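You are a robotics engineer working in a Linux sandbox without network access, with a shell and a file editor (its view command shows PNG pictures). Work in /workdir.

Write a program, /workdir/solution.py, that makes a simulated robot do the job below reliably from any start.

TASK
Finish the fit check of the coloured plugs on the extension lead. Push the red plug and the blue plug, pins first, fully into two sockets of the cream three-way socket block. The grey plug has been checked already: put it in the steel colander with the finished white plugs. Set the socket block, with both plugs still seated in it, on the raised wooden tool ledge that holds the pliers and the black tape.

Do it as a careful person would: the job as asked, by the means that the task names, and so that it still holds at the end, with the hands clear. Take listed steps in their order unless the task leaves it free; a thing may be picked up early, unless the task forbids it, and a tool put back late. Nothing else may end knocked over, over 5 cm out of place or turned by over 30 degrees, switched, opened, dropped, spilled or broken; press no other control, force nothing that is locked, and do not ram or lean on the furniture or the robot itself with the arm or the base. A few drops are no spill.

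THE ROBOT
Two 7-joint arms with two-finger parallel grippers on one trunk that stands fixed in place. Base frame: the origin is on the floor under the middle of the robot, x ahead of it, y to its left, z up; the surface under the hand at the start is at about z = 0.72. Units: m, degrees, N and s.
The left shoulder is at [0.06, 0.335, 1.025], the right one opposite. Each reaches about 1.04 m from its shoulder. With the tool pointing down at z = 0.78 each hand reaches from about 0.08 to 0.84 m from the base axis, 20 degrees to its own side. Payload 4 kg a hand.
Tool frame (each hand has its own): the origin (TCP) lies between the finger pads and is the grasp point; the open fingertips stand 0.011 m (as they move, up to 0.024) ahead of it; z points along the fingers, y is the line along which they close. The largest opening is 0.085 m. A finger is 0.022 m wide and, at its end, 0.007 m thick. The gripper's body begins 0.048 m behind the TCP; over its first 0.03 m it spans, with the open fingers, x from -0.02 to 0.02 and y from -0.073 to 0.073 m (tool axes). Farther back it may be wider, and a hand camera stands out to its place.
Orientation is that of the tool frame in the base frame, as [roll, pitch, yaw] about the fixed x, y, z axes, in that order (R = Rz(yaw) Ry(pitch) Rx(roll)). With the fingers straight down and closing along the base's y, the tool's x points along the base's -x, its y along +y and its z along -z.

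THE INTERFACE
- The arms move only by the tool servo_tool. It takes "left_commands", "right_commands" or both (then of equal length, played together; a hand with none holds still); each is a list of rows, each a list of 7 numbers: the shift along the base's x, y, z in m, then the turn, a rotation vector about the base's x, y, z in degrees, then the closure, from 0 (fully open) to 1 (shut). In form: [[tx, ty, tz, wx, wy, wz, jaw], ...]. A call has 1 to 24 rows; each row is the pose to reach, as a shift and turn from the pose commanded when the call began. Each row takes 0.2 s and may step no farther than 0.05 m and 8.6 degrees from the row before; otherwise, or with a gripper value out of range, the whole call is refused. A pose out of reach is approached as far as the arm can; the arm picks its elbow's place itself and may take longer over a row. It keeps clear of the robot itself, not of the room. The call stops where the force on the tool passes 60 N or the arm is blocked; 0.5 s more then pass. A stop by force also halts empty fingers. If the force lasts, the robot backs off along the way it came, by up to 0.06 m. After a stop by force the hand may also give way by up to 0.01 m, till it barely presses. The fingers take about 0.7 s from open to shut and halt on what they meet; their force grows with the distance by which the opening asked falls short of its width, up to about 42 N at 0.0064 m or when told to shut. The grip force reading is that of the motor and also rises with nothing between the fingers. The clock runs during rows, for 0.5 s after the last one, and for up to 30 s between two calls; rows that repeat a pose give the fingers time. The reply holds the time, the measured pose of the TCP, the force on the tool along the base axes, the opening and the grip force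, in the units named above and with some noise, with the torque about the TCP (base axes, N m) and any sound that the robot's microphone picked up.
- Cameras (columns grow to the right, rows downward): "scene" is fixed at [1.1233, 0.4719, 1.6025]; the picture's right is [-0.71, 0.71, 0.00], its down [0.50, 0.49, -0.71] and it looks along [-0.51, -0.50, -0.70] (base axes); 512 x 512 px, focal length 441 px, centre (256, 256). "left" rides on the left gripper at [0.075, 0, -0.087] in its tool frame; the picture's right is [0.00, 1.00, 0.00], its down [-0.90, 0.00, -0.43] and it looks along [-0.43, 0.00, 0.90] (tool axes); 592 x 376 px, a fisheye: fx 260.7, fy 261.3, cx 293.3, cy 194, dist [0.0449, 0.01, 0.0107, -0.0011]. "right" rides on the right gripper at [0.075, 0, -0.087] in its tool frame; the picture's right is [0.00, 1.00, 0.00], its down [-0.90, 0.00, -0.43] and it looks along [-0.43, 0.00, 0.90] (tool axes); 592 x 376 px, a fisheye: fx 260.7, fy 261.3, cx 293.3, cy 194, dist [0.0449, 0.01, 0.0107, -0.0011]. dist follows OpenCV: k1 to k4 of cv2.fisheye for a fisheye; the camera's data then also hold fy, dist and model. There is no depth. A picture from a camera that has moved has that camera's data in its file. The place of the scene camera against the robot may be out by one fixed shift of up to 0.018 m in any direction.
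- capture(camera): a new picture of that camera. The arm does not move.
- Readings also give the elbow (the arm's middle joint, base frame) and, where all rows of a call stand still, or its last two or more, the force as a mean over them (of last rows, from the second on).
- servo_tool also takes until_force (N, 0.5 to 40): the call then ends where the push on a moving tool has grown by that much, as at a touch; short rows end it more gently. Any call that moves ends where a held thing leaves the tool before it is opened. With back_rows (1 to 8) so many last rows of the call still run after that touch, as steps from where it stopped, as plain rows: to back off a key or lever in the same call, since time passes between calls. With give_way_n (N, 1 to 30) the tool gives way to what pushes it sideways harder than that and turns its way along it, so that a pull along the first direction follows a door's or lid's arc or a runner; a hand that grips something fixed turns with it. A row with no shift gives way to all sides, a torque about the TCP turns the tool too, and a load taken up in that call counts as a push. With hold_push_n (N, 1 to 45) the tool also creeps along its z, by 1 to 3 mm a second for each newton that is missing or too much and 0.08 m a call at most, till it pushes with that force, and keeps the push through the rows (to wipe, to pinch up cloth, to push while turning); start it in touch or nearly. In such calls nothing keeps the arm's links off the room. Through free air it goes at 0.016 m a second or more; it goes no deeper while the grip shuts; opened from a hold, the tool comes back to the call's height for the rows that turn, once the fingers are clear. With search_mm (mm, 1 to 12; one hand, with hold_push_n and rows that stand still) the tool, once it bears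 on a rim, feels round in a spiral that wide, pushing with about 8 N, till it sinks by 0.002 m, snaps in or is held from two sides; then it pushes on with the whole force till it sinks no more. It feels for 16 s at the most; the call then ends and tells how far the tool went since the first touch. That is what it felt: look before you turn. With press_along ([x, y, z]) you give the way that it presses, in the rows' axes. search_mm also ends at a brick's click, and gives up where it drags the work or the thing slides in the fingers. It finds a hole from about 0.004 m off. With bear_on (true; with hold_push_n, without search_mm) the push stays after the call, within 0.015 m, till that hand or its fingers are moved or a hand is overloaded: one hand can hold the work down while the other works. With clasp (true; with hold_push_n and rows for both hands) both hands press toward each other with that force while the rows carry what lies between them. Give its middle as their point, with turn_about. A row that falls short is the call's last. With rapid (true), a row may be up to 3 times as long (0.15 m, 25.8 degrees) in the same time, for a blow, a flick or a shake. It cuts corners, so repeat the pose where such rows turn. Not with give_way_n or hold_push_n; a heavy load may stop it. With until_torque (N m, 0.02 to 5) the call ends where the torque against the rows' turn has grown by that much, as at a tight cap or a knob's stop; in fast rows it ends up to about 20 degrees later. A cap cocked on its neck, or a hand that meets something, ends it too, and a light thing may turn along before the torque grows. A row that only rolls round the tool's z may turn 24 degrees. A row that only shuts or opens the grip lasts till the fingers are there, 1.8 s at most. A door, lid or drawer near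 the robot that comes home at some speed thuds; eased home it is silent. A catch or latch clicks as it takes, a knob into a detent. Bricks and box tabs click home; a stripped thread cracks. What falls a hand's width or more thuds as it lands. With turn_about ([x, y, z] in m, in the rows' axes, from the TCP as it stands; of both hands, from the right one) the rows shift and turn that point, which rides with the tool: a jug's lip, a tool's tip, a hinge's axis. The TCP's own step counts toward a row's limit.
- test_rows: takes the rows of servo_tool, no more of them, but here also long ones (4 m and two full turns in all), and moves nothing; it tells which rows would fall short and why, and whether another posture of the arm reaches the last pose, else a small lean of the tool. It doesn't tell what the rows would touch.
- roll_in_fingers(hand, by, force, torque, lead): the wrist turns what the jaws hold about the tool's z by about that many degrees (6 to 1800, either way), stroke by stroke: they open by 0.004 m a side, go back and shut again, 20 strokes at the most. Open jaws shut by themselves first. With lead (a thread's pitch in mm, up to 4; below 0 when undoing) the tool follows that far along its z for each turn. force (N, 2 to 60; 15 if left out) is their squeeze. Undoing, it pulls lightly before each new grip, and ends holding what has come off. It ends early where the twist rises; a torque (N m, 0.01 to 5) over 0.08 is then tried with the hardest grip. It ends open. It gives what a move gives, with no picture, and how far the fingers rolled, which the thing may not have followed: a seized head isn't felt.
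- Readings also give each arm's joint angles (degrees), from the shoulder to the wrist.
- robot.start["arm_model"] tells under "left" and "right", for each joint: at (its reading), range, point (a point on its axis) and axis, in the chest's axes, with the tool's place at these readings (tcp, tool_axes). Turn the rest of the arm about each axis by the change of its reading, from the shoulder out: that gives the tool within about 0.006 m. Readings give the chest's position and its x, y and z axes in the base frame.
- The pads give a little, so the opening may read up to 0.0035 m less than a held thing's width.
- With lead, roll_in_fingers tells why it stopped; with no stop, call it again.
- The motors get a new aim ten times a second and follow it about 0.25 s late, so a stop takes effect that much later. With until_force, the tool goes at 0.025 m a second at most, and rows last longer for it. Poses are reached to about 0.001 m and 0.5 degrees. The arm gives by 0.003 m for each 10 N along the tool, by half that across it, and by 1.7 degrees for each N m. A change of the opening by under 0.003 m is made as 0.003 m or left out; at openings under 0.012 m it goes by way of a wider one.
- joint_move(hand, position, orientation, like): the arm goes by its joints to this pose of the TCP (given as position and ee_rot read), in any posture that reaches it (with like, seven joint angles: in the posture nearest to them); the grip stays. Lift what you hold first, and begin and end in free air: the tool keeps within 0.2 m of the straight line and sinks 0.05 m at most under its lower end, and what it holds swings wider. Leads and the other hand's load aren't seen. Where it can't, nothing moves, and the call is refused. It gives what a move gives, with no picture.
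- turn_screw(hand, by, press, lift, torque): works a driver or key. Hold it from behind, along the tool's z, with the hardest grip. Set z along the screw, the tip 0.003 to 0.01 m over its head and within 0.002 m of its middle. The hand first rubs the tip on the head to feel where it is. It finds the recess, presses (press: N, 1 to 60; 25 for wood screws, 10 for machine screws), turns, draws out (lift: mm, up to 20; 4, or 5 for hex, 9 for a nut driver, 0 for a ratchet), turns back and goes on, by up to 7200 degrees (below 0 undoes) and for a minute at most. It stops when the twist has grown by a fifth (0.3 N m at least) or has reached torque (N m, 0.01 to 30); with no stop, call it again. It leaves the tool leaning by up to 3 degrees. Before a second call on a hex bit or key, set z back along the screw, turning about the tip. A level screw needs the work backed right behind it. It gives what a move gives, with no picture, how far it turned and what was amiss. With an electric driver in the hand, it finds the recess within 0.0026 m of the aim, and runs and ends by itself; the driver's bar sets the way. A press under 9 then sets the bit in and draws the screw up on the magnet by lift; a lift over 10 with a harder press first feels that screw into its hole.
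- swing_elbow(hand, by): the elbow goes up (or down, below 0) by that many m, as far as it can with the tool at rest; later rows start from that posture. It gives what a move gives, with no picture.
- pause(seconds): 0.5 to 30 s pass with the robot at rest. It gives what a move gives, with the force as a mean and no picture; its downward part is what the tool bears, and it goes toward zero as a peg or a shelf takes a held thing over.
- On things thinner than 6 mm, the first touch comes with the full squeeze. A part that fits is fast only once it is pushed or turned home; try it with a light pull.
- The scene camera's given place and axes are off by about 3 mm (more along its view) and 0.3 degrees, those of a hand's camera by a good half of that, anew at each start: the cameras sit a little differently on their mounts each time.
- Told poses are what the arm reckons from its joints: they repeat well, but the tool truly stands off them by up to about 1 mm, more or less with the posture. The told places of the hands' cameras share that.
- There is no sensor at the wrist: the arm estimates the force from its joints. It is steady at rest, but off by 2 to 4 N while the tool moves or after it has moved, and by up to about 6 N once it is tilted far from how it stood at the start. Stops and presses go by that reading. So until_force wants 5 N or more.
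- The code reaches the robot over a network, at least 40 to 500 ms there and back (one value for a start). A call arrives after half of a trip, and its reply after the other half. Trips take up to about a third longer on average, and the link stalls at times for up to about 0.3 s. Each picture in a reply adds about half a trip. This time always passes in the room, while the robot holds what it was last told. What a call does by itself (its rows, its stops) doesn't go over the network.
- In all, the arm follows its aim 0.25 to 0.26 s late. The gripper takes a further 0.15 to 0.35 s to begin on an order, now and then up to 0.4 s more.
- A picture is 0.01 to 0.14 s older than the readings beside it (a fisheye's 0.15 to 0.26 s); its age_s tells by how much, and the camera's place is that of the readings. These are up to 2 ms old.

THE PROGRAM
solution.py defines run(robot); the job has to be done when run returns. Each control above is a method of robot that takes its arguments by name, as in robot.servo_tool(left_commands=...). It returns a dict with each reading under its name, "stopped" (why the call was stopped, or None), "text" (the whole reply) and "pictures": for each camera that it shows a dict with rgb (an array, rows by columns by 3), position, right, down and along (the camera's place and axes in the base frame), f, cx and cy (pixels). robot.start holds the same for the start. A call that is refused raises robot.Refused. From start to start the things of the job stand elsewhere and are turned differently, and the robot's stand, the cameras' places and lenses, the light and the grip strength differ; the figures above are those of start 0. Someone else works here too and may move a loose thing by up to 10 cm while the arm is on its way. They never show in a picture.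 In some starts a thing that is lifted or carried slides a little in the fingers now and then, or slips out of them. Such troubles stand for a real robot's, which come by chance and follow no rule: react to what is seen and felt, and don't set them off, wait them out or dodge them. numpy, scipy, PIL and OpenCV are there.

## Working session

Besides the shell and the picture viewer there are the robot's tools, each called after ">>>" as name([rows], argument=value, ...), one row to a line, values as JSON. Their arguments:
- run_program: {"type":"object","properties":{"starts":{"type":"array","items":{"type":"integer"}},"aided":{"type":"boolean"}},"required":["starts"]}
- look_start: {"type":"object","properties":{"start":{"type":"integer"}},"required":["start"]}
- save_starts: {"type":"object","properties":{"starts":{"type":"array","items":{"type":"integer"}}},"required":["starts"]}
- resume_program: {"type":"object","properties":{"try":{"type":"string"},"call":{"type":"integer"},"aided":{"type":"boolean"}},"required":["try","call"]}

Start 0 reads:
t: 0.0
left_position: [0.4367, 0.1434, 1.0993]
left_ee_rot: [-180.0, 0.0, 179.9]
left_force: [0.0, 0.0, 0.0]
left_wrist_torque: [0.0, 0.0, 0.0]
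left_gripper_width: 0.0853
left_gripper_force: 0.1
left_joint angles: [1.5, 17.9, -35.1, 78.6, 10.2, 86.6, 144.1]
left_elbow: [0.1859, 0.333, 1.4262]
right_position: [0.4473, -0.3088, 1.056]
right_ee_rot: [179.9, 0.0, 179.9]
right_force: [0.0, 0.0, 0.0]
right_wrist_torque: [0.0, 0.0, 0.0]
right_gripper_width: 0.0853
right_gripper_force: 0.1
right_joint angles: [-48.3, 34.7, -86.7, 90.5, 34.6, 87.7, 140.7]
right_elbow: [0.207, -0.513, 1.374]
chest position: [-0.0001, -0.0001, 1.0248]
chest axes: [[1.0, -0.0002, 0.0], [0.0002, 1.0, 0.0], [0.0, 0.0, 1.0]]
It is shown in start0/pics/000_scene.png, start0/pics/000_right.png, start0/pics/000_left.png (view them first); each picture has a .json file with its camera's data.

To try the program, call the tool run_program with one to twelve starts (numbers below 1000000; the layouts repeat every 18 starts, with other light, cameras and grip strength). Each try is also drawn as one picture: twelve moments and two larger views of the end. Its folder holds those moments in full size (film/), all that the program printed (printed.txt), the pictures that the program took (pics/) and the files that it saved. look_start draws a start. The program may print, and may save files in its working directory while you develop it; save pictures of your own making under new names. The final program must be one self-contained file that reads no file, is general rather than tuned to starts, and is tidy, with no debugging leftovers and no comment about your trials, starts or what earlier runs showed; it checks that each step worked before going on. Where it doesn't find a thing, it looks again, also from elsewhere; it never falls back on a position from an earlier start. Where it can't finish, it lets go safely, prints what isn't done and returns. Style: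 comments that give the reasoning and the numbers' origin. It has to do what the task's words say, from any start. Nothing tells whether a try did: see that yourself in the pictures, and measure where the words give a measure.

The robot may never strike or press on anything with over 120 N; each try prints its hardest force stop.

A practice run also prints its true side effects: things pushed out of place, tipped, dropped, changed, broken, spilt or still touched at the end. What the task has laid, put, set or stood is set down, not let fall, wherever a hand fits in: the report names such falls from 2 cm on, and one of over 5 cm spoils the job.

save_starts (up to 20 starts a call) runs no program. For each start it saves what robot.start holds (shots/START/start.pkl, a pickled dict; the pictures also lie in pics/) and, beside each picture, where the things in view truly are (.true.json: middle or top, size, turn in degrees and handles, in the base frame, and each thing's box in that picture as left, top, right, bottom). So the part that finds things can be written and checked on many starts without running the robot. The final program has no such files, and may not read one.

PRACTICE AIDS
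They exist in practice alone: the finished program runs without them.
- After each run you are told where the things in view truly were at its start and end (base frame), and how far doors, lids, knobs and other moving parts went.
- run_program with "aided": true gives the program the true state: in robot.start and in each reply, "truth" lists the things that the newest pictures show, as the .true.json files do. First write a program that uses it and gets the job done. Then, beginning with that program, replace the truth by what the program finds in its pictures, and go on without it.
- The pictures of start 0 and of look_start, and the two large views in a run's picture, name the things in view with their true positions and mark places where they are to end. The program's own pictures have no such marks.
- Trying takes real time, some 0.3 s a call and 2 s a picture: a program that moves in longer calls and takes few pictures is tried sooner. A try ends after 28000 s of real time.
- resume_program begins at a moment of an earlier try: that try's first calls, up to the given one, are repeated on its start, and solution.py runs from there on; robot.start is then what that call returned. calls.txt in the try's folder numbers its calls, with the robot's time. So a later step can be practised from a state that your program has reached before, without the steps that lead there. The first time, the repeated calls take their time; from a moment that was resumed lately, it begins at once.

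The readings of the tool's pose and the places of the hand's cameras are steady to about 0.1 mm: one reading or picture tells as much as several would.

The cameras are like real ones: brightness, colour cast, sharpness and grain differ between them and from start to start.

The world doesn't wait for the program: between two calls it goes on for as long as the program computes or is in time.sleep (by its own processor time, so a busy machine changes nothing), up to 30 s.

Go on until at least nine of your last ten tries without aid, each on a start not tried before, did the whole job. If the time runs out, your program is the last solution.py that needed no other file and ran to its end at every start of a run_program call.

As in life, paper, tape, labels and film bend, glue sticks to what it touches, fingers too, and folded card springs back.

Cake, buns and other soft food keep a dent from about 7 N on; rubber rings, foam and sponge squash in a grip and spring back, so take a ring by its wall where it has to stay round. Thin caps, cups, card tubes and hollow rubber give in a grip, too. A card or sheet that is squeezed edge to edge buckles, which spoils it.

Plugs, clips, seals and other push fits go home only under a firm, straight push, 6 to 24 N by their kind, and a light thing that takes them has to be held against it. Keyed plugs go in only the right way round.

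```bash
cd /workdir; ls -laR . | head -50; cat start0/pics/*.json; nproc; free -g; python3 -c "import cv2, scipy, numpy, sys; print(cv2.__version__, scipy.__version__, numpy.__version__, sys.version)"; pip list 2>/dev/null
```

```text
.:
total 16
drwxr-xr-x  4 agent agent 4096 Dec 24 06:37 .
drwxr-xr-x 22 root  root  4096 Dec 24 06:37 ..
drwxr-xr-x  2 agent agent 4096 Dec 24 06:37 pics
drwxr-xr-x  3 agent agent 4096 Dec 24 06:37 start0

./pics:
total 8
drwxr-xr-x 2 agent agent 4096 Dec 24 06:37 .
drwxr-xr-x 4 agent agent 4096 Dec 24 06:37 ..

./start0:
total 12
drwxr-xr-x 3 agent agent 4096 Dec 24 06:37 .
drwxr-xr-x 4 agent agent 4096 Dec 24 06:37 ..
drwxr-xr-x 2 agent agent 4096 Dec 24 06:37 pics

./start0/pics:
total 1088
drwxr-xr-x 2 agent agent   4096 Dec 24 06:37 .
drwxr-xr-x 3 agent agent   4096 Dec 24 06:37 ..
-rw-r--r-- 1 agent agent    268 Jan  1  1970 000_left.json
-rw-r--r-- 1 agent agent 328717 Jan  1  1970 000_left.png
-rw-r--r-- 1 agent agent    272 Jan  1  1970 000_right.json
-rw-r--r-- 1 agent agent 302608 Jan  1  1970 000_right.png
-rw-r--r-- 1 agent agent    195 Jan  1  1970 000_scene.json
-rw-r--r-- 1 agent agent 455766 Jan  1  1970 000_scene.png
{"position": [0.3615, 0.1427, 1.1855], "right": [-0.0001, 1.0, -0.0023], "down": [0.903, 0.0011, 0.4297], "along": [0.4297, -0.002, -0.903], "f": 260.7, "cx": 293.3, "cy": 194.0, "fy": 261.3, "dist": [0.0449, 0.01, 0.0107, -0.0011], "model": "fisheye", "age_s": 0.182}{"position": [0.3725, -0.3083, 1.1426], "right": [-0.0002, 1.0, -0.0008], "down": [0.9029, 0.0005, 0.4298], "along": [0.4298, -0.0007, -0.9029], "f": 260.7, "cx": 293.3, "cy": 194.0, "fy": 261.3, "dist": [0.0449, 0.01, 0.0107, -0.0011], "model": "fisheye", "age_s": 0.238}{"position": [1.1233, 0.4719, 1.6025], "right": [-0.707, 0.7072, 0.0], "down":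 [0.4951, 0.495, -0.7141], "along": [-0.505, -0.5049, -0.7001], "f": 441.2, "cx": 256.0, "cy": 256.0, "age_s": 0.087}2
               total        used        free      shared  buff/cache   available
Mem:               3           0           3           0           0           3
Swap:              0           0           0
4.12.0 1.16.1 2.3.5 3.13.15 (main, Aug  5 2026, 12:25:43) [GCC 15.3.0]
```

View /workdir/start0/pics/000_scene.png

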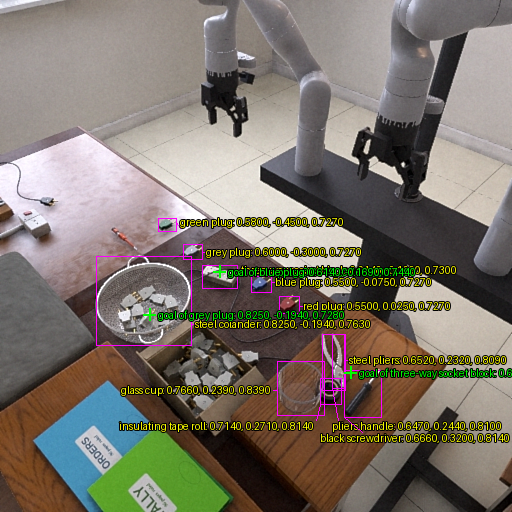

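View /workdir/start0/pics/000_right.png

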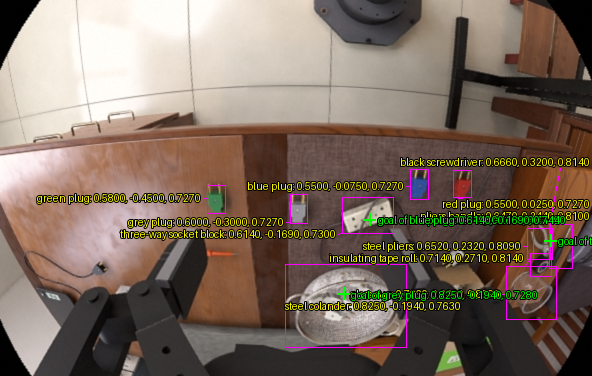

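View /workdir/start0/pics/000_left.png

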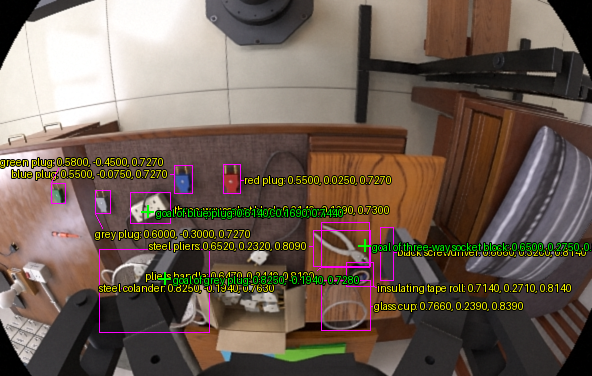

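>>> save_starts(starts=[0,1,2,3,4,5,6,7,8,9,10,11,12,13,14,15,16,17])

```text
shots/0: start.pkl, pics/000_scene.true.json, pics/000_right.true.json, pics/000_left.true.json
shots/1: start.pkl, pics/000_scene.true.json, pics/000_right.true.json, pics/000_left.true.json
shots/2: start.pkl, pics/000_scene.true.json, pics/000_right.true.json, pics/000_left.true.json
shots/3: start.pkl, pics/000_scene.true.json, pics/000_right.true.json, pics/000_left.true.json
shots/4: start.pkl, pics/000_scene.true.json, pics/000_right.true.json, pics/000_left.true.json
shots/5: start.pkl, pics/000_scene.true.json, pics/000_right.true.json, pics/000_left.true.json
shots/6: start.pkl, pics/000_scene.true.json, pics/000_right.true.json, pics/000_left.true.json
shots/7: start.pkl, pics/000_scene.true.json, pics/000_right.true.json, pics/000_left.true.json
shots/8: start.pkl, pics/000_scene.true.json, pics/000_right.true.json, pics/000_left.true.json
shots/9: start.pkl, pics/000_scene.true.json, pics/000_right.true.json, pics/000_left.true.json
shots/10: start.pkl, pics/000_scene.true.json, pics/000_right.true.json, pics/000_left.true.json
shots/11: start.pkl, pics/000_scene.true.json, pics/000_right.true.json, pics/000_left.true.json
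shots/12: start.pkl, pics/000_scene.true.json, pics/000_right.true.json, pics/000_left.true.json
shots/13: start.pkl, pics/000_scene.true.json, pics/000_right.true.json, pics/000_left.true.json
shots/14: start.pkl, pics/000_scene.true.json, pics/000_right.true.json, pics/000_left.true.json
shots/15: start.pkl, pics/000_scene.true.json, pics/000_right.true.json, pics/000_left.true.json
shots/16: start.pkl, pics/000_scene.true.json, pics/000_right.true.json, pics/000_left.true.json
shots/17: start.pkl, pics/000_scene.true.json, pics/000_right.true.json, pics/000_left.true.json
```

```bash
cd /workdir; ls shots/0 shots/0/pics; cat shots/0/pics/000_scene.true.json; echo; python3 -c "
import pickle
s=pickle.load(open('shots/0/start.pkl','rb'))
for k,v in s.items():
    if k=='pictures':
        for c,p in v.items(): print(c,{a:(b if a!='rgb' else b.shape) for a,b in p.items()})
    else: print(k,v)
"
```

```text
shots/0:
pics
start.pkl

shots/0/pics:
000_left.json
000_left.png
000_left.true.json
000_right.json
000_right.png
000_right.true.json
000_scene.json
000_scene.png
000_scene.true.json
{"time_s": 0.0, "things": [{"name": "red plug", "centre": [0.55, 0.025, 0.727], "size": [0.029, 0.015, 0.054], "yaw": -90.0, "tilt": 90, "foot_top_z": [0.72, 0.735], "box": [279, 296, 299, 313]}, {"name": "three-way socket block", "centre": [0.614, -0.169, 0.73], "size": [0.037, 0.09, 0.021], "yaw": 22.0, "tilt": 0, "foot_top_z": [0.72, 0.741], "box": [202, 265, 237, 288]}, {"name": "blue plug", "centre": [0.55, -0.075, 0.727], "size": [0.029, 0.015, 0.054], "yaw": -90.0, "tilt": 90, "foot_top_z": [0.72, 0.735], "box": [251, 276, 271, 292]}, {"name": "grey plug", "centre": [0.6, -0.3, 0.727], "size": [0.029, 0.015, 0.054], "yaw": -90.0, "tilt": 90, "foot_top_z": [0.72, 0.735], "box": [183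, 244, 202, 259]}, {"name": "steel colander", "centre": [0.825, -0.194, 0.763], "size": [0.285, 0.214, 0.086], "yaw": -117.0, "tilt": 0, "foot_top_z": [0.72, 0.806], "box": [96, 256, 191, 345]}, {"name": "tool ledge", "top": [0.65, 0.275, 0.805], "size": [0.19, 0.28], "yaw": -90.0}, {"name": "pliers handle", "centre": [0.647, 0.244, 0.81], "moves": "turns", "axis": [0.0, 0.0, -1.0], "pivot": [0.669, 0.265, 0.809], "now": 0.0, "shut_open": [0.0, 36.0], "box": [332, 334, 344, 388]}, {"name": "steel pliers", "centre": [0.652, 0.232, 0.809], "size": [0.109, 0.073, 0.008], "yaw": -90.0, "tilt": 0, "foot_top_z": [0.805, 0.813], "box": [322, 334, 345, 390]}, {"name": "green plug", "centre": [0.58, -0.45, 0.727], "size": [0.029, 0.015, 0.054], "yaw": -90.0, "tilt": 90, "foot_top_z": [0.72, 0.735], "box": [158, 218, 176, 231]}, {"name": "insulating tape roll", "centre": [0.714, 0.271, 0.814], "size": [0.047, 0.045, 0.018], "yaw": -70.0, "tilt": 0, "foot_top_z": [0.805, 0.823], "box": [320, 378, 341, 404]}, {"name": "black screwdriver", "centre": [0.666, 0.32, 0.814], "size": [0.018, 0.018, 0.121], "yaw": 95.0, "tilt": 91, "foot_top_z": [0.803, 0.824], "box": [344, 370, 381, 417]}, {"name": "glass cup", "centre": [0.766, 0.239, 0.839], "size": [0.085, 0.083, 0.068], "yaw": -90.0, "tilt": 0, "foot_top_z": [0.805, 0.873], "box": [277, 361, 324, 415]}]}
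stopped None
text t: 0.0
left_position: [0.4367, 0.1434, 1.0993]
left_ee_rot: [-180.0, 0.0, 179.9]
left_force: [0.0, 0.0, 0.0]
left_wrist_torque: [0.0, 0.0, 0.0]
left_gripper_width: 0.0853
left_gripper_force: 0.1
left_joint angles: [1.5, 17.9, -35.1, 78.6, 10.2, 86.6, 144.1]
left_elbow: [0.1859, 0.333, 1.4262]
right_position: [0.4473, -0.3088, 1.056]
right_ee_rot: [179.9, 0.0, 179.9]
right_force: [0.0, 0.0, 0.0]
right_wrist_torque: [0.0, 0.0, 0.0]
right_gripper_width: 0.0853
right_gripper_force: 0.1
right_joint angles: [-48.3, 34.7, -86.7, 90.5, 34.6, 87.7, 140.7]
right_elbow: [0.207, -0.513, 1.374]
chest position: [-0.0001, -0.0001, 1.0248]
chest axes: [[1.0, -0.0002, 0.0], [0.0002, 1.0, 0.0], [0.0, 0.0, 1.0]]
t 0.0
left_position [0.4367, 0.1434, 1.0993]
left_ee_rot [-180.0, 0.0, 179.9]
left_force [0.0, 0.0, 0.0]
left_wrist_torque [0.0, 0.0, 0.0]
left_gripper_width 0.0853
left_gripper_force 0.1
left_joint angles [1.5, 17.9, -35.1, 78.6, 10.2, 86.6, 144.1]
left_elbow [0.1859, 0.333, 1.4262]
right_position [0.4473, -0.3088, 1.056]
right_ee_rot [179.9, 0.0, 179.9]
right_force [0.0, 0.0, 0.0]
right_wrist_torque [0.0, 0.0, 0.0]
right_gripper_width 0.0853
right_gripper_force 0.1
right_joint angles [-48.3, 34.7, -86.7, 90.5, 34.6, 87.7, 140.7]
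right_elbow [0.207, -0.513, 1.374]
chest position [-0.0001, -0.0001, 1.0248]
chest axes [[1.0, -0.0002, 0.0], [0.0002, 1.0, 0.0], [0.0, 0.0, 1.0]]
scene {'position': array([1.1233, 0.4719, 1.6025]), 'right': array([-0.707 ,  0.7072,  0.    ]), 'down': array([ 0.4951,  0.495 , -0.7141]), 'along': array([-0.505 , -0.5049, -0.7001]), 'f': 441.2, 'cx': 256.0, 'cy': 256.0, 'age_s': 0.087, 'rgb': (512, 512, 3)}
right {'position': array([ 0.3725, -0.3083,  1.1426]), 'right': array([-2.e-04,  1.e+00, -8.e-04]), 'down': array([9.029e-01, 5.000e-04, 4.298e-01]), 'along': array([ 4.298e-01, -7.000e-04, -9.029e-01]), 'f': 260.7, 'cx': 293.3, 'cy': 194.0, 'fy': 261.3, 'dist': array([ 0.0449,  0.01  ,  0.0107, -0.0011]), 'model': 'fisheye', 'age_s': 0.238, 'rgb': (376, 592, 3)}
left {'position': array([0.3615, 0.1427, 1.1855]), 'right': array([-1.0e-04,  1.0e+00, -2.3e-03]), 'down': array([0.903 , 0.0011, 0.4297]), 'along': array([ 0.4297, -0.002 , -0.903 ]), 'f': 260.7, 'cx': 293.3, 'cy': 194.0, 'fy': 261.3, 'dist': array([ 0.0449,  0.01  ,  0.0107, -0.0011]), 'model': 'fisheye', 'age_s': 0.182, 'rgb': (376, 592, 3)}
arm_model {'left': {'at': [1.55, 17.95, -35.12, 78.62, 10.24, 86.59, 144.11], 'range': [[-175.0, 175.0], [-126.0, 126.0], [-175.0, 175.0], [2.0, 145.0], [-175.0, 175.0], [-117.0, 117.0], [-175.0, 175.0]], 'point': [[0.06, 0.33, -0.1284], [0.0601, 0.3354, 0.0], [0.1251, 0.34, 0.2001], [0.1863, 0.3331, 0.4014], [0.3511, 0.2059, 0.3902], [0.4366, 0.1436, 0.3839], [0.4365, 0.1435, 0.2165]], 'axis': [[0.0, 0.0, -1.0], [0.027, 0.9996, 0.0], [0.308, -0.0083, 0.9514], [0.5692, 0.8029, -0.1772], [0.8081, -0.586, -0.0593], [0.587, 0.8096, 0.0001], [0.0003, 0.0, -1.0]], 'slides': [False, False, False, False, False, False, False], 'tcp': [0.4366, 0.1435, 0.0744], 'tool_axes': [[-1.0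, 0.001, -0.0003], [0.001, 1.0, 0.0], [0.0003, 0.0, -1.0]]}, 'right': {'at': [-48.27, 34.73, -86.7, 90.48, 34.65, 87.66, 140.66], 'range': [[-175.0, 175.0], [-126.0, 126.0], [-175.0, 175.0], [2.0, 145.0], [-175.0, 175.0], [-117.0, 117.0], [-175.0, 175.0]], 'point': [[0.06, -0.33, -0.1284], [0.056, -0.3336, 0.0], [0.131, -0.4273, 0.1729], [0.2076, -0.5126, 0.3494], [0.3656, -0.3765, 0.3448], [0.4474, -0.3094, 0.3406], [0.4473, -0.309, 0.1731]], 'axis': [[0.0, 0.0, 1.0], [0.7463, 0.6656, 0.0], [-0.3793, 0.4252, -0.8218], [-0.5032, 0.6506, 0.5688], [-0.7733, -0.6328, 0.0397], [-0.6333, 0.7739, 0.0009], [-0.0003, -0.0014, 1.0]], 'slides': [False, False, False, False, False, False, False], 'tcp': [0.4474, -0.3088, 0.0311], 'tool_axes': [[-1.0, 0.0008, -0.0003], [0.0008, 1.0, 0.0014], [0.0003, 0.0014, -1.0]]}}
```

```bash
cd /workdir; python3 -c "
import json,pickle
for i in range(18):
    th={}
    for c in ['scene','left','right']:
        for t in json.load(open(f'shots/{i}/pics/000_{c}.true.json'))['things']:
            th.setdefault(t['name'],t).setdefault('cams',[]).append(c[0])
    s=pickle.load(open(f'shots/{i}/start.pkl','rb'))
    print('---',i,s['left_position'],s['right_position'],s['chest position'])
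    for n in sorted(th):
        t=th[n]
        if n=='pliers handle': continue
        print('  ',n[:14],t.get('centre',t.get('top')),t['size'],t['yaw'],t.get('tilt'),''.join(t['cams']))
" > layouts.txt; head -75 layouts.txt
python3 -c "
from PIL import Image
for k in range(3):
    W=Image.new('RGB',(512*3,512*2))
    for j in range(6):
        W.paste(Image.open(f'shots/{k*6+j}/pics/000_scene.png'),(512*(j%3),512*(j//3)))
    W.save(f'pics/sc{k}.png')
"
```

```text
--- 0 [0.4367, 0.1434, 1.0993] [0.4473, -0.3088, 1.056] [-0.0001, -0.0001, 1.0248]
   black screwdri [0.666, 0.32, 0.814] [0.018, 0.018, 0.121] 95.0 91 slr
   blue plug [0.55, -0.075, 0.727] [0.029, 0.015, 0.054] -90.0 90 slr
   glass cup [0.766, 0.239, 0.839] [0.085, 0.083, 0.068] -90.0 0 slr
   green plug [0.58, -0.45, 0.727] [0.029, 0.015, 0.054] -90.0 90 slr
   grey plug [0.6, -0.3, 0.727] [0.029, 0.015, 0.054] -90.0 90 slr
   insulating tap [0.714, 0.271, 0.814] [0.047, 0.045, 0.018] -70.0 0 slr
   red plug [0.55, 0.025, 0.727] [0.029, 0.015, 0.054] -90.0 90 slr
   steel colander [0.825, -0.194, 0.763] [0.285, 0.214, 0.086] -117.0 0 slr
   steel pliers [0.652, 0.232, 0.809] [0.109, 0.073, 0.008] -90.0 0 slr
   three-way sock [0.614, -0.169, 0.73] [0.037, 0.09, 0.021] 22.0 0 slr
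   tool ledge [0.65, 0.275, 0.805] [0.19, 0.28] -90.0 None slr
--- 1 [0.5171, 0.167, 1.0407] [0.4331, -0.3283, 1.0749] [-0.0, 0.0001, 1.0247]
   black screwdri [0.616, 0.32, 0.814] [0.018, 0.018, 0.121] 95.0 91 slr
   blue plug [0.5, -0.075, 0.727] [0.029, 0.015, 0.054] -90.0 90 slrTraceback (most recent call last):
  File "<string>", line 13, in <module>
    print('  ',n[:14],t.get('centre',t.get('top')),t['size'],t['yaw'],t.get('tilt'),''.join(t['cams']))
                                                   ~^^^^^^^^
KeyError: 'size'
```

View /workdir/pics/sc0.png

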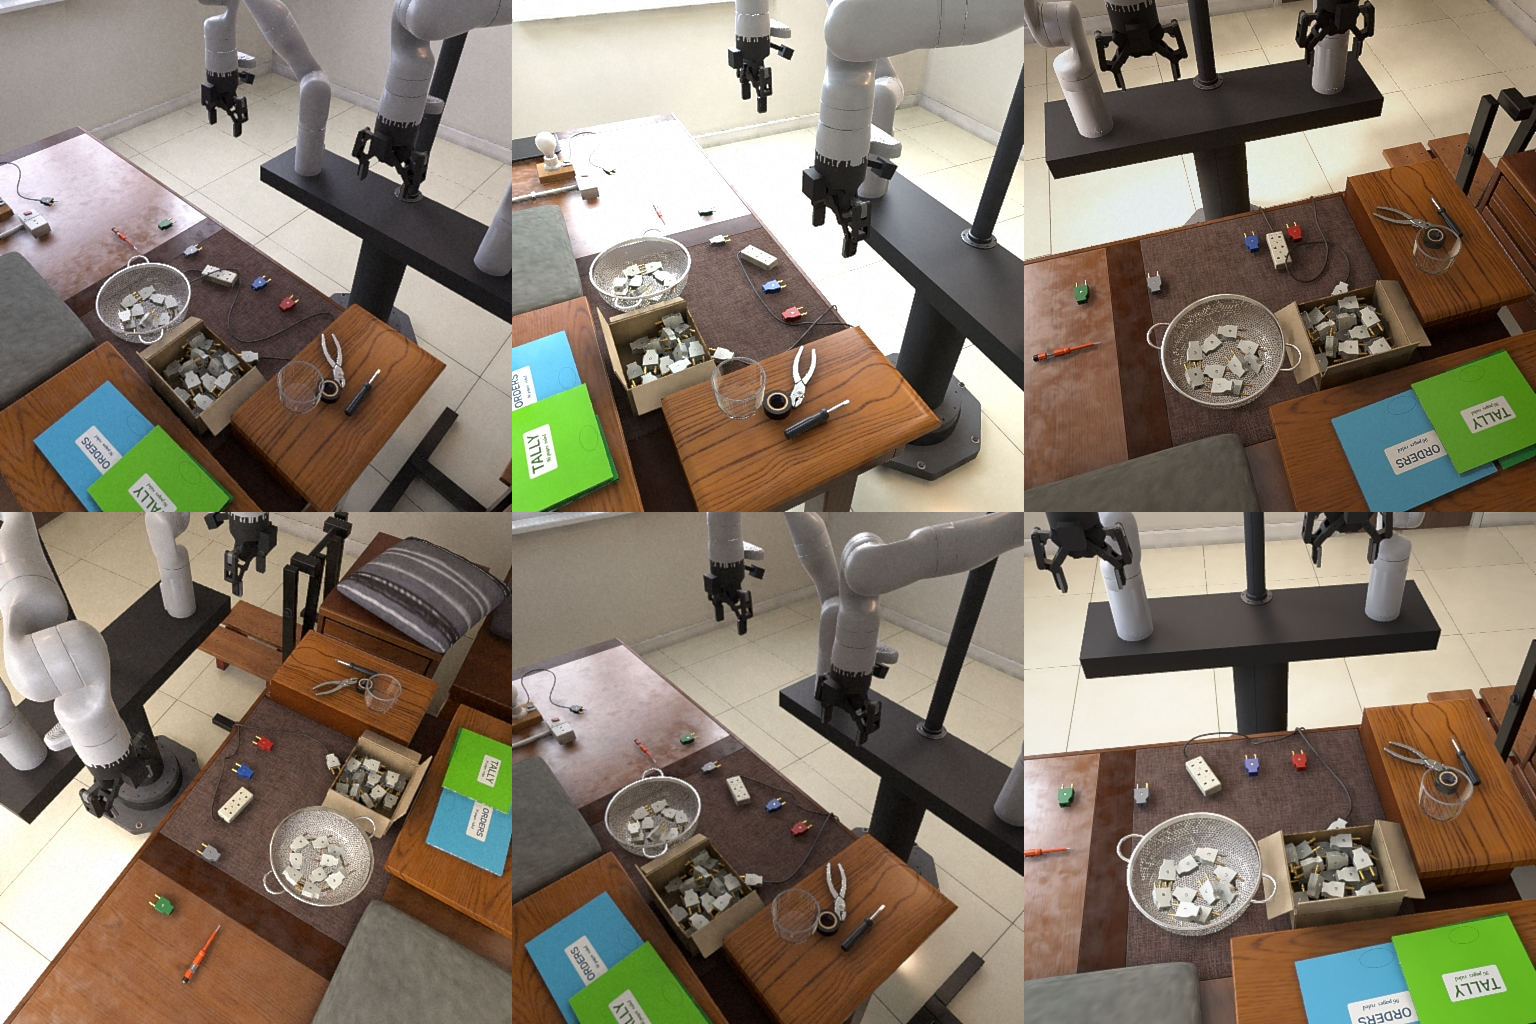

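```bash
cd /workdir; python3 -c "
import json,pickle
for i in range(18):
    th={}
    for c in ['scene','left','right']:
        for t in json.load(open(f'shots/{i}/pics/000_{c}.true.json'))['things']:
            th.setdefault(t['name'],t).setdefault('cams',[]).append(c[0])
    s=pickle.load(open(f'shots/{i}/start.pkl','rb'))
    print('---',i,s['left_position'],s['right_position'],s['pictures']['scene']['position'])
    o=[]
    for n in sorted(th):
        t=th[n]
        if n=='pliers handle': continue
        o.append('%s %s %s %s'%(n[:9],t.get('centre',t.get('top')),t.get('yaw'),''.join(t['cams'])))
    print(' | '.join(o).replace('0.','.').replace(', ',','))
" > layouts.txt; cat layouts.txt
```

```text
--- 0 [0.4367, 0.1434, 1.0993] [0.4473, -0.3088, 1.056] [1.1233 0.4719 1.6025]
black scr [.666,.32,.814] 95.0 slr | blue plug [.55,-.075,.727] -9.0 slr | glass cup [.766,.239,.839] -9.0 slr | green plu [.58,-.45,.727] -9.0 slr | grey plug [.6,-.3,.727] -9.0 slr | insulatin [.714,.271,.814] -7.0 slr | red plug [.55,.025,.727] -9.0 slr | steel col [.825,-.194,.763] -117.0 slr | steel pli [.652,.232,.809] -9.0 slr | three-way [.614,-.169,.73] 22.0 slr | tool ledg [.65,.275,.805] -9.0 slr
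--- 1 [0.5171, 0.167, 1.0407] [0.4331, -0.3283, 1.0749] [0.8852 0.7045 1.5027]
black scr [.616,.32,.814] 95.0 slr | blue plug [.5,-.075,.727] -9.0 slr | extension [.477,.033,.698] None slr | glass cup [.716,.239,.839] -9.0 slr | grey plug [.55,-.3,.727] -9.0 slr | insulatin [.664,.271,.814] -7.0 slr | lead plug [.683,.07,.724] 48.0 slr | left box  [.797,.149,.79] None slr | plug cove [.683,.07,.731] 48.0 slr | red plug [.5,.025,.727] -9.0 slr | steel col [.775,-.194,.763] -117.0 slr | steel pli [.602,.232,.809] -9.0 slr | three-way [.489,-.186,.73] 26.0 slr | tool ledg [.6,.275,.805] -9.0 slr | white plu [.737,.07,.761] 172.0 slr
--- 2 [0.4201, 0.1877, 1.0693] [0.4294, -0.1643, 1.0915] [ 1.2586 -0.1632  1.6244]
black scr [.666,.37,.814] 95.0 slr | blue plug [.55,-.025,.727] -9.0 slr | extension [.538,.096,.698] None slr | glass cup [.766,.289,.839] -9.0 slr | grey plug [.6,-.25,.727] -9.0 slr | insulatin [.714,.321,.814] -7.0 slr | red plug [.55,.075,.727] -9.0 slr | steel col [.825,-.144,.763] -117.0 slr | steel pli [.652,.282,.809] -9.0 slr | three-way [.594,.026,.73] -92.0 slr | tool ledg [.65,.325,.805] -9.0 slr
--- 3 [0.4356, 0.1465, 1.1041] [0.5007, -0.3524, 1.0206] [ 0.8607 -0.5303  1.6886]
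black scr [.666,.32,.814] 95.0 slr | blue plug [.55,-.075,.727] -9.0 slr | glass cup [.766,.239,.839] -9.0 slr | green plu [.58,-.45,.727] -9.0 slr | grey plug [.6,-.3,.727] -9.0 slr | insulatin [.714,.271,.814] -7.0 slr | orange te [.71,-.484,.726] .0 slr | red plug [.55,.025,.727] -9.0 slr | steel col [.825,-.194,.763] -117.0 slr | steel pli [.652,.232,.809] -9.0 slr | three-way [.588,-.166,.73] -9.0 slr | tool ledg [.65,.275,.805] -9.0 slr | white plu [.797,-.25,.737] 85.0 ssslllrrr
--- 4 [0.4541, 0.073, 1.0474] [0.4412, -0.3171, 1.1192] [1.0122 0.5306 1.5993]
black scr [.616,.32,.814] 95.0 slr | blue plug [.5,-.075,.727] -9.0 slr | extension [.453,.007,.677] None slr | glass cup [.716,.239,.839] -9.0 slr | grey plug [.55,-.3,.727] -9.0 slr | insulatin [.664,.271,.814] -7.0 slr | lead plug [.683,.07,.724] 48.0 slr | plug cove [.683,.07,.731] 48.0 slr | red plug [.5,.025,.727] -9.0 slr | steel col [.775,-.194,.763] -117.0 slr | steel pli [.602,.232,.809] -9.0 slr | three-way [.546,-.175,.73] -17.0 slr | tool ledg [.6,.275,.805] -9.0 slr | white plu [.737,.07,.761] 172.0 ssllrr
--- 5 [0.4471, 0.108, 1.1183] [0.4406, -0.3188, 1.0996] [ 1.3124 -0.125   1.5957]
black scr [.666,.32,.814] 95.0 slr | blue plug [.55,-.075,.727] -9.0 slr | glass cup [.766,.239,.839] -9.0 slr | green plu [.58,-.45,.727] -9.0 slr | grey plug [.6,-.3,.727] -9.0 slr | insulatin [.714,.271,.814] -7.0 slr | red plug [.55,.025,.727] -9.0 slr | steel col [.825,-.194,.763] -117.0 slr | steel pli [.652,.232,.809] -9.0 slr | three-way [.571,-.177,.73] -65.0 slr | tool ledg [.65,.275,.805] -9.0 slr
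--- 6 [0.4451, 0.1156, 1.084] [0.4542, -0.2978, 1.0856] [1.1995 0.8802 1.7102]
black scr [.666,.32,.814] 95.0 slr | blue plug [.55,-.075,.727] -9.0 slr | extension [.516,.072,.678] None slr | glass cup [.766,.239,.839] -9.0 slr | green plu [.58,-.45,.727] -9.0 slr | grey plug [.6,-.3,.727] -9.0 slr | insulatin [.714,.271,.814] -7.0 slr | red plug [.55,.025,.727] -9.0 slr | steel col [.825,-.194,.763] -117.0 slr | steel pli [.652,.232,.809] -9.0 slr | three-way [.605,-.204,.73] -15.0 slr | tool ledg [.65,.275,.805] -9.0 slr
--- 7 [0.4298, 0.163, 1.0961] [0.39, -0.244, 1.122] [ 0.9309 -0.6714  1.4499]
black scr [.616,.37,.814] 95.0 slr | blue plug [.5,-.025,.727] -9.0 slr | extension [.486,.082,.697] None slr | glass cup [.716,.289,.839] -9.0 slr | green plu [.53,-.4,.727] -9.0 slr | grey plug [.55,-.25,.727] -9.0 slr | insulatin [.664,.321,.814] -7.0 slr | plug cove [.683,.12,.731] 48.0 slr | red plug [.5,.075,.727] -9.0 slr | steel col [.775,-.144,.763] -117.0 slr | steel pli [.602,.282,.809] -9.0 slr | three-way [.536,-.134,.73] 44.0 slr | tool ledg [.6,.325,.805] -9.0 slr
--- 8 [0.4451, 0.116, 1.0506] [0.4728, -0.2667, 1.0861] [0.8103 0.5794 1.665 ]
black scr [.666,.32,.814] 95.0 slr | blue plug [.55,-.075,.727] -9.0 slr | extension [.519,.104,.672] None slr | glass cup [.766,.239,.839] -9.0 slr | green plu [.58,-.45,.727] -9.0 slr | grey plug [.6,-.3,.727] -9.0 slr | insulatin [.714,.271,.814] -7.0 slr | lead plug [.733,.07,.724] 48.0 slr | plug cove [.733,.07,.731] 48.0 slr | red plug [.55,.025,.727] -9.0 slr | steel col [.825,-.194,.763] -117.0 slr | steel pli [.652,.232,.809] -9.0 slr | three-way [.603,-.152,.73] 149.0 slr | tool ledg [.65,.275,.805] -9.0 slr
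--- 9 [0.4496, 0.0961, 1.1] [0.3976, -0.2314, 1.1001] [0.9655 0.6963 1.4212]
black scr [.566,.32,.814] 95.0 slr | blue plug [.45,-.075,.727] -9.0 slr | extension [.416,.08,.675] None slr | glass cup [.666,.239,.839] -9.0 slr | grey plug [.5,-.3,.727] -9.0 slr | insulatin [.614,.271,.814] -7.0 slr | lead plug [.633,.07,.724] 48.0 slr | plug cove [.633,.07,.731] 48.0 slr | red plug [.45,.025,.727] -9.0 slr | steel col [.725,-.194,.763] -117.0 slr | steel pli [.552,.232,.809] -9.0 slr | three-way [.488,-.199,.73] -177.0 slr | tool ledg [.55,.275,.805] -9.0 slr | white plu [.687,.07,.761] 172.0 ssllrr
--- 10 [0.5134, 0.179, 1.0358] [0.4122, -0.2041, 1.0878] [ 0.7027 -0.5947  1.626 ]
black scr [.666,.37,.814] 95.0 slr | blue plug [.55,-.025,.727] -9.0 slr | extension [.524,.183,.672] None slr | glass cup [.766,.289,.839] -9.0 slr | grey plug [.6,-.25,.727] -9.0 slr | insulatin [.714,.321,.814] -7.0 slr | lead plug [.733,.12,.724] 48.0 slr | plug cove [.733,.12,.731] 48.0 slr | red plug [.55,.075,.727] -9.0 slr | steel col [.825,-.144,.763] -117.0 slr | steel pli [.652,.282,.809] -9.0 slr | three-way [.626,.013,.73] -18.0 slr | tool ledg [.65,.325,.805] -9.0 slr | white plu [.787,.12,.761] 172.0 ssllrr
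--- 11 [0.4284, 0.1662, 1.0883] [0.4943, -0.2259, 1.0656] [1.0675 0.7551 1.4202]
black scr [.666,.37,.814] 95.0 slr | blue plug [.55,-.025,.727] -9.0 slr | extension [.518,.1,.689] None slr | glass cup [.766,.289,.839] -9.0 slr | green plu [.58,-.4,.727] -9.0 slr | grey plug [.6,-.25,.727] -9.0 slr | insulatin [.714,.321,.814] -7.0 slr | red plug [.55,.075,.727] -9.0 slr | steel col [.825,-.144,.763] -117.0 slr | steel pli [.652,.282,.809] -9.0 slr | three-way [.496,-.104,.73] 51.0 slr | tool ledg [.65,.325,.805] -9.0 slr | white plu [.772,-.121,.74] 161.0 ssslllrrr
--- 12 [0.4362, 0.1469, 1.063] [0.5002, -0.21, 1.031] [ 1.1073 -0.3995  1.5962]
black scr [.616,.37,.814] 95.0 slr | blue plug [.5,-.025,.727] -9.0 slr | extension [.465,.136,.674] None slr | glass cup [.716,.289,.839] -9.0 slr | green plu [.53,-.4,.727] -9.0 slr | grey plug [.55,-.25,.727] -9.0 slr | insulatin [.664,.321,.814] -7.0 slr | red plug [.5,.075,.727] -9.0 slr | steel col [.775,-.144,.763] -117.0 slr | steel pli [.602,.282,.809] -9.0 slr | three-way [.469,-.117,.73] 127.0 slr | tool ledg [.6,.325,.805] -9.0 slr | white plu [.722,-.121,.74] 161.0 ssslllrrr
--- 13 [0.4494, 0.0977, 1.0543] [0.4607, -0.2892, 1.0318] [1.2297 0.4753 1.3872]
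black scr [.566,.32,.814] 95.0 slr | blue plug [.45,-.075,.727] -9.0 slr | glass cup [.666,.239,.839] -9.0 slr | green plu [.48,-.45,.727] -9.0 slr | grey plug [.5,-.3,.727] -9.0 slr | insulatin [.614,.271,.814] -7.0 slr | plug cove [.633,.07,.731] 48.0 slr | red plug [.45,.025,.727] -9.0 slr | steel col [.725,-.194,.763] -117.0 slr | steel pli [.552,.232,.809] -9.0 slr | three-way [.522,-.196,.73] -167.0 slr | tool ledg [.55,.275,.805] -9.0 slr | white plu [.672,-.171,.74] 161.0 ssslllrrr
--- 14 [0.4489, 0.102, 1.0438] [0.3911, -0.2425, 1.1071] [1.1698 0.5747 1.4759]
black scr [.666,.32,.814] 95.0 slr | blue plug [.55,-.075,.727] -9.0 slr | extension [.516,.09,.674] None slr | glass cup [.766,.239,.839] -9.0 slr | grey plug [.6,-.3,.727] -9.0 slr | insulatin [.714,.271,.814] -7.0 slr | lead plug [.733,.07,.724] 48.0 slr | plug cove [.733,.07,.731] 48.0 slr | red plug [.55,.025,.727] -9.0 slr | steel col [.825,-.194,.763] -117.0 slr | steel pli [.652,.232,.809] -9.0 slr | three-way [.583,-.186,.73] 169.0 slr | tool ledg [.65,.275,.805] -9.0 slr | white plu [.787,.07,.761] 172.0 slr
--- 15 [0.5149, 0.173, 1.0266] [0.4075, -0.2126, 1.1115] [ 0.605  -0.7395  1.4832]
black scr [.616,.37,.814] 95.0 slr | blue plug [.5,-.025,.727] -9.0 slr | extension [.464,.123,.678] None slr | glass cup [.716,.289,.839] -9.0 slr | grey plug [.55,-.25,.727] -9.0 slr | insulatin [.664,.321,.814] -7.0 slr | lead plug [.683,.12,.724] 48.0 slr | left box  [.797,.199,.79] None slr | plug cove [.683,.12,.731] 48.0 slr | red plug [.5,.075,.727] -9.0 slr | steel col [.775,-.144,.763] -117.0 slr | steel pli [.602,.282,.809] -9.0 slr | three-way [.463,-.11,.73] -178.0 slr | tool ledg [.6,.325,.805] -9.0 slr | white plu [.737,.12,.761] 172.0 slr
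--- 16 [0.4546, 0.0685, 1.0882] [0.4467, -0.3095, 1.1123] [1.0523 0.2477 1.6787]
black scr [.566,.27,.814] 95.0 slr | blue plug [.45,-.125,.727] -9.0 slr | extension [.422,-.007,.692] None slr | glass cup [.666,.189,.839] -9.0 slr | grey plug [.5,-.35,.727] -9.0 slr | insulatin [.614,.221,.814] -7.0 slr | lead plug [.633,.02,.724] 48.0 slr | left box  [.747,.099,.79] None slr | plug cove [.633,.02,.731] 48.0 slr | red plug [.45,-.025,.727] -9.0 slr | steel col [.725,-.244,.763] -117.0 slr | steel pli [.552,.182,.809] -9.0 slr | three-way [.429,-.209,.73] 34.0 slr | tool ledg [.55,.225,.805] -9.0 slr | white plu [.687,.02,.761] 172.0 slr
--- 17 [0.4541, 0.0707, 1.0286] [0.4749, -0.2644, 1.0288] [ 0.9227 -0.6251  1.5896]
black scr [.666,.32,.814] 95.0 slr | blue plug [.55,-.075,.727] -9.0 slr | extension [.517,.084,.674] None slr | glass cup [.766,.239,.839] -9.0 slr | green plu [.58,-.45,.727] -9.0 slr | grey plug [.6,-.3,.727] -9.0 slr | insulatin [.714,.271,.814] -7.0 slr | lead plug [.733,.07,.724] 48.0 slr | plug cove [.733,.07,.731] 48.0 slr | red plug [.55,.025,.727] -9.0 slr | steel col [.825,-.194,.763] -117.0 slr | steel pli [.652,.232,.809] -9.0 slr | three-way [.605,-.192,.73] -18.0 slr | tool ledg [.65,.275,.805] -9.0 slr | white plu [.772,-.171,.74] 161.0 slr
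```

View /workdir/pics/sc1.png

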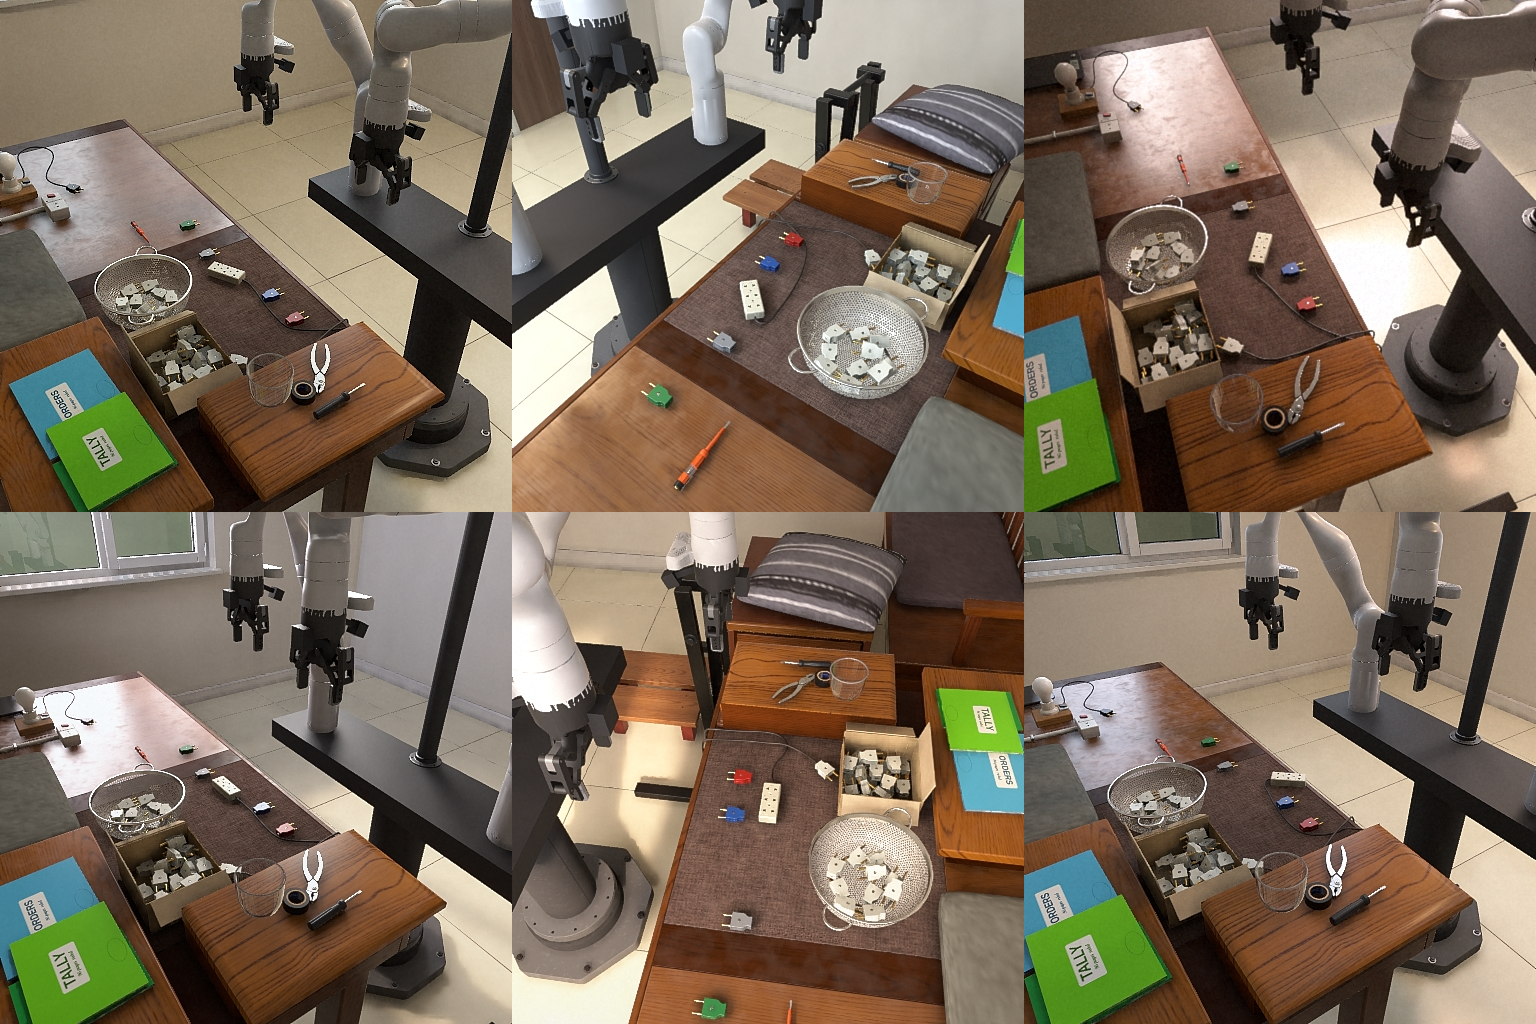

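View /workdir/pics/sc2.png

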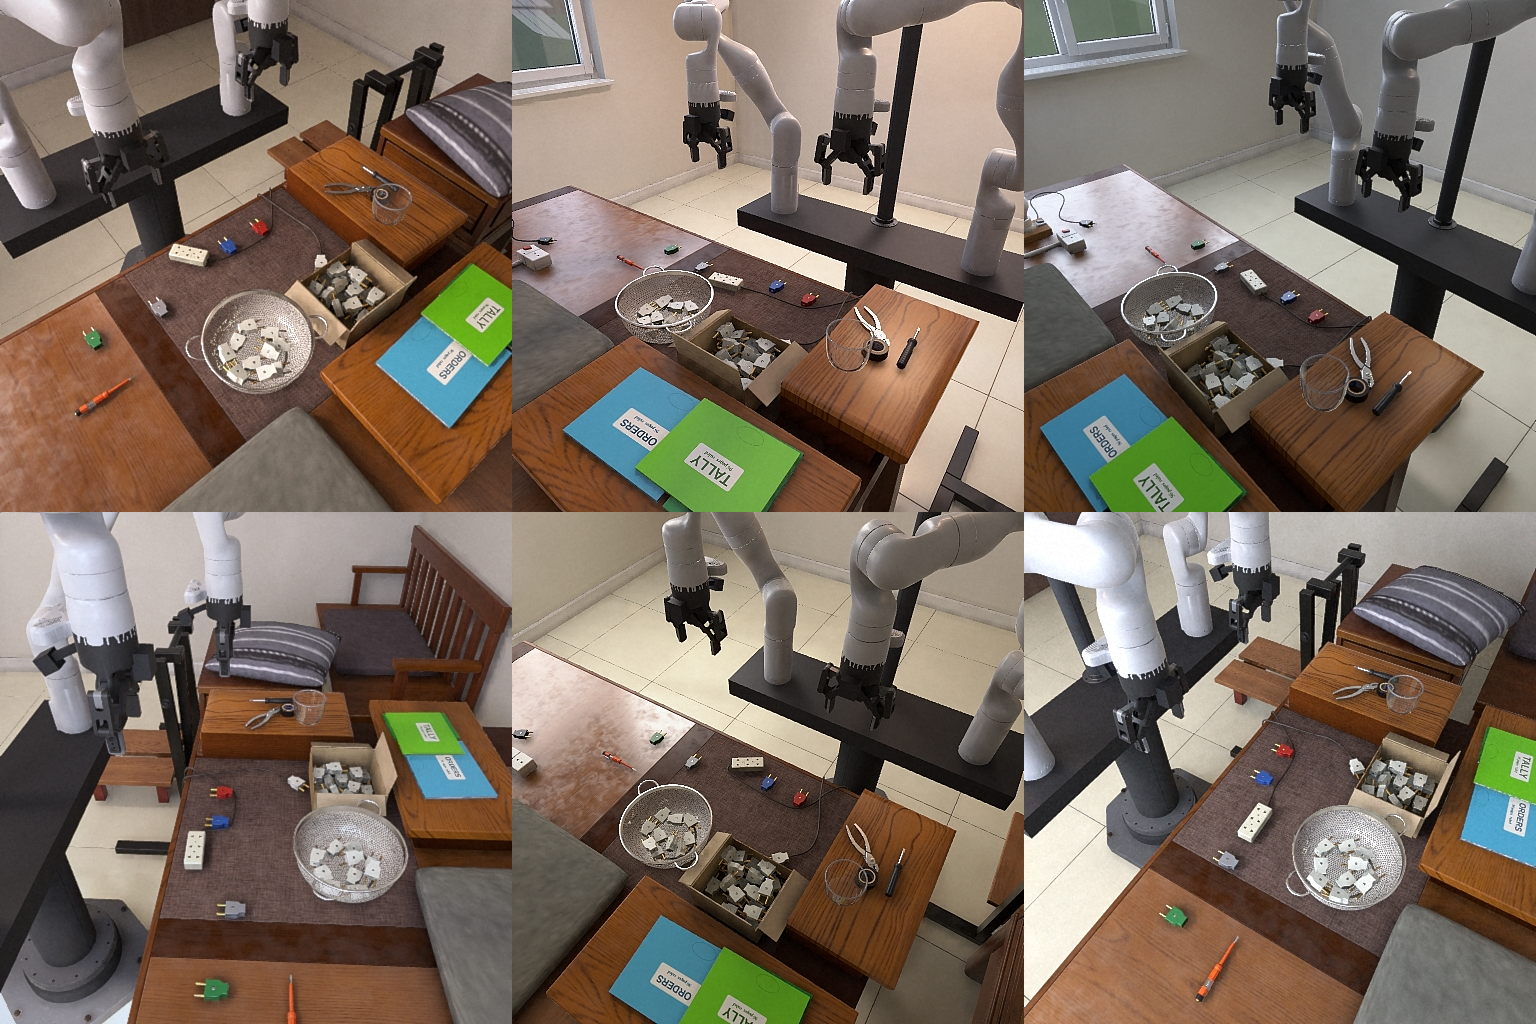

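```bash
mkdir -p /workdir/dev; cd /workdir; cat > dev/base.py <<'EOF'
import numpy as np, pickle, cv2
from scipy.spatial.transform import Rotation as Rot
def Rz(a): return Rot.from_euler('z',a,degrees=True).as_matrix()
def Ry(a): return Rot.from_euler('y',a,degrees=True).as_matrix()
def Rx(a): return Rot.from_euler('x',a,degrees=True).as_matrix()
DOWN=np.diag([-1.,1,-1])
class Arm:
    def __init__(s,robot,side):
        s.r=robot; s.side=side; s.read(robot.start)
        s.p=s.mp.copy(); s.R=s.mR.copy(); s.jaw=0. if s.w>0.08 else 1.
    def read(s,o):
        s.o=o
        s.mp=np.array(o[s.side+'_position']); s.mR=Rot.from_euler('xyz',o[s.side+'_ee_rot'],degrees=True).as_matrix()
        s.w=o[s.side+'_gripper_width']; s.f=np.array(o[s.side+'_force'])
    def rows(s,p,R,jaw,step=0.04,ang=7.5):
        d=p-s.p; w=Rot.from_matrix(R@s.R.T).as_rotvec(degrees=True)
        n=max(1,int(np.ceil(max(np.linalg.norm(d)/step,np.linalg.norm(w)/ang))))
        return d,w,n
    def move(s,p=None,R=None,jaw=None,step=0.04,ang=7.5,hold=0,**kw):
        p=s.p if p is None else np.array(p,float); R=s.R if R is None else R
        if jaw is not None: s.jaw=jaw
        while True:
            d,w,n=s.rows(p,R,s.jaw,step,ang)
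            m=min(n,24-hold)
            rows=[[*map(float,d*k/n),*map(float,w*k/n),float(s.jaw)] for k in range(1,m+1)]
            if m==n: rows+=[rows[-1]]*hold
            o=s.r.servo_tool(**{s.side+'_commands':rows},**kw); s.read(o)
            s.p=s.p+d*m/n; s.R=Rot.from_rotvec(w*m/n,degrees=True).as_matrix()@s.R
            if o['stopped']:
                print('STOPPED',o['stopped']); s.p=s.mp.copy(); s.R=s.mR.copy(); return o
            if m==n: return o
    def show(s,tag=''):
        print(tag,s.side,'t',s.o['t'],'p',s.mp,'err',np.round((s.mp-s.p)*1000,1),'rerr',np.round(Rot.from_matrix(s.mR@s.R.T).as_rotvec(degrees=True),2),'f',s.f,'w',s.w,'q',s.o[s.side+'_joint angles'])
def truth(o,name):
    for t in o['truth']['things'] if isinstance(o['truth'],dict) else o['truth']:
        if t['name']==name: return t
EOF
cat dev/base.py > solution.py; cat >> solution.py <<'EOF'
def run(robot):
    print(robot.start.keys()); print(robot.start['truth'])
    a=Arm(robot,'right'); L=Arm(robot,'left')
    log=[]
    def snap(tag,cam='right'):
        o=robot.capture(camera=cam); log.append((tag,o)); print(tag,list(o['pictures']))
    o=L.move([0.45,0.3,1.05]); print(o['text'],o['pictures'].keys(), o.keys())
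    a.move([0.6,-0.169,0.80],DOWN,hold=2); a.show(); snap('block')
    a.move([0.63,-0.169,0.765],DOWN,hold=2); a.show(); snap('block2')
    a.move([0.63,-0.169,0.85],DOWN)
    a.move([0.58,0.025,0.85],DOWN)
    a.move([0.58,0.025,0.76],DOWN,hold=2); a.show(); snap('red')
    a.move([0.58,0.025,0.80],Ry(25)@DOWN,hold=2); a.show(); snap('red25')
    a.move([0.555,0.025,0.77],Ry(45)@DOWN,hold=2); a.show(); snap('red45'); snap('sc','scene'); snap('l','left')
    a.move([0.555,0.025,0.85],Ry(45)@DOWN)
    a.move([0.555,-0.075,0.85],Ry(0)@DOWN)
    a.move([0.555,-0.075,0.80],Ry(-30)@DOWN,hold=2); a.show(); snap('blue-30');snap('sc','scene')
    a.move([0.555,-0.075,0.9],DOWN)
    pickle.dump(log,open('log.pkl','wb'))
EOF
```

```text
(no output)
```

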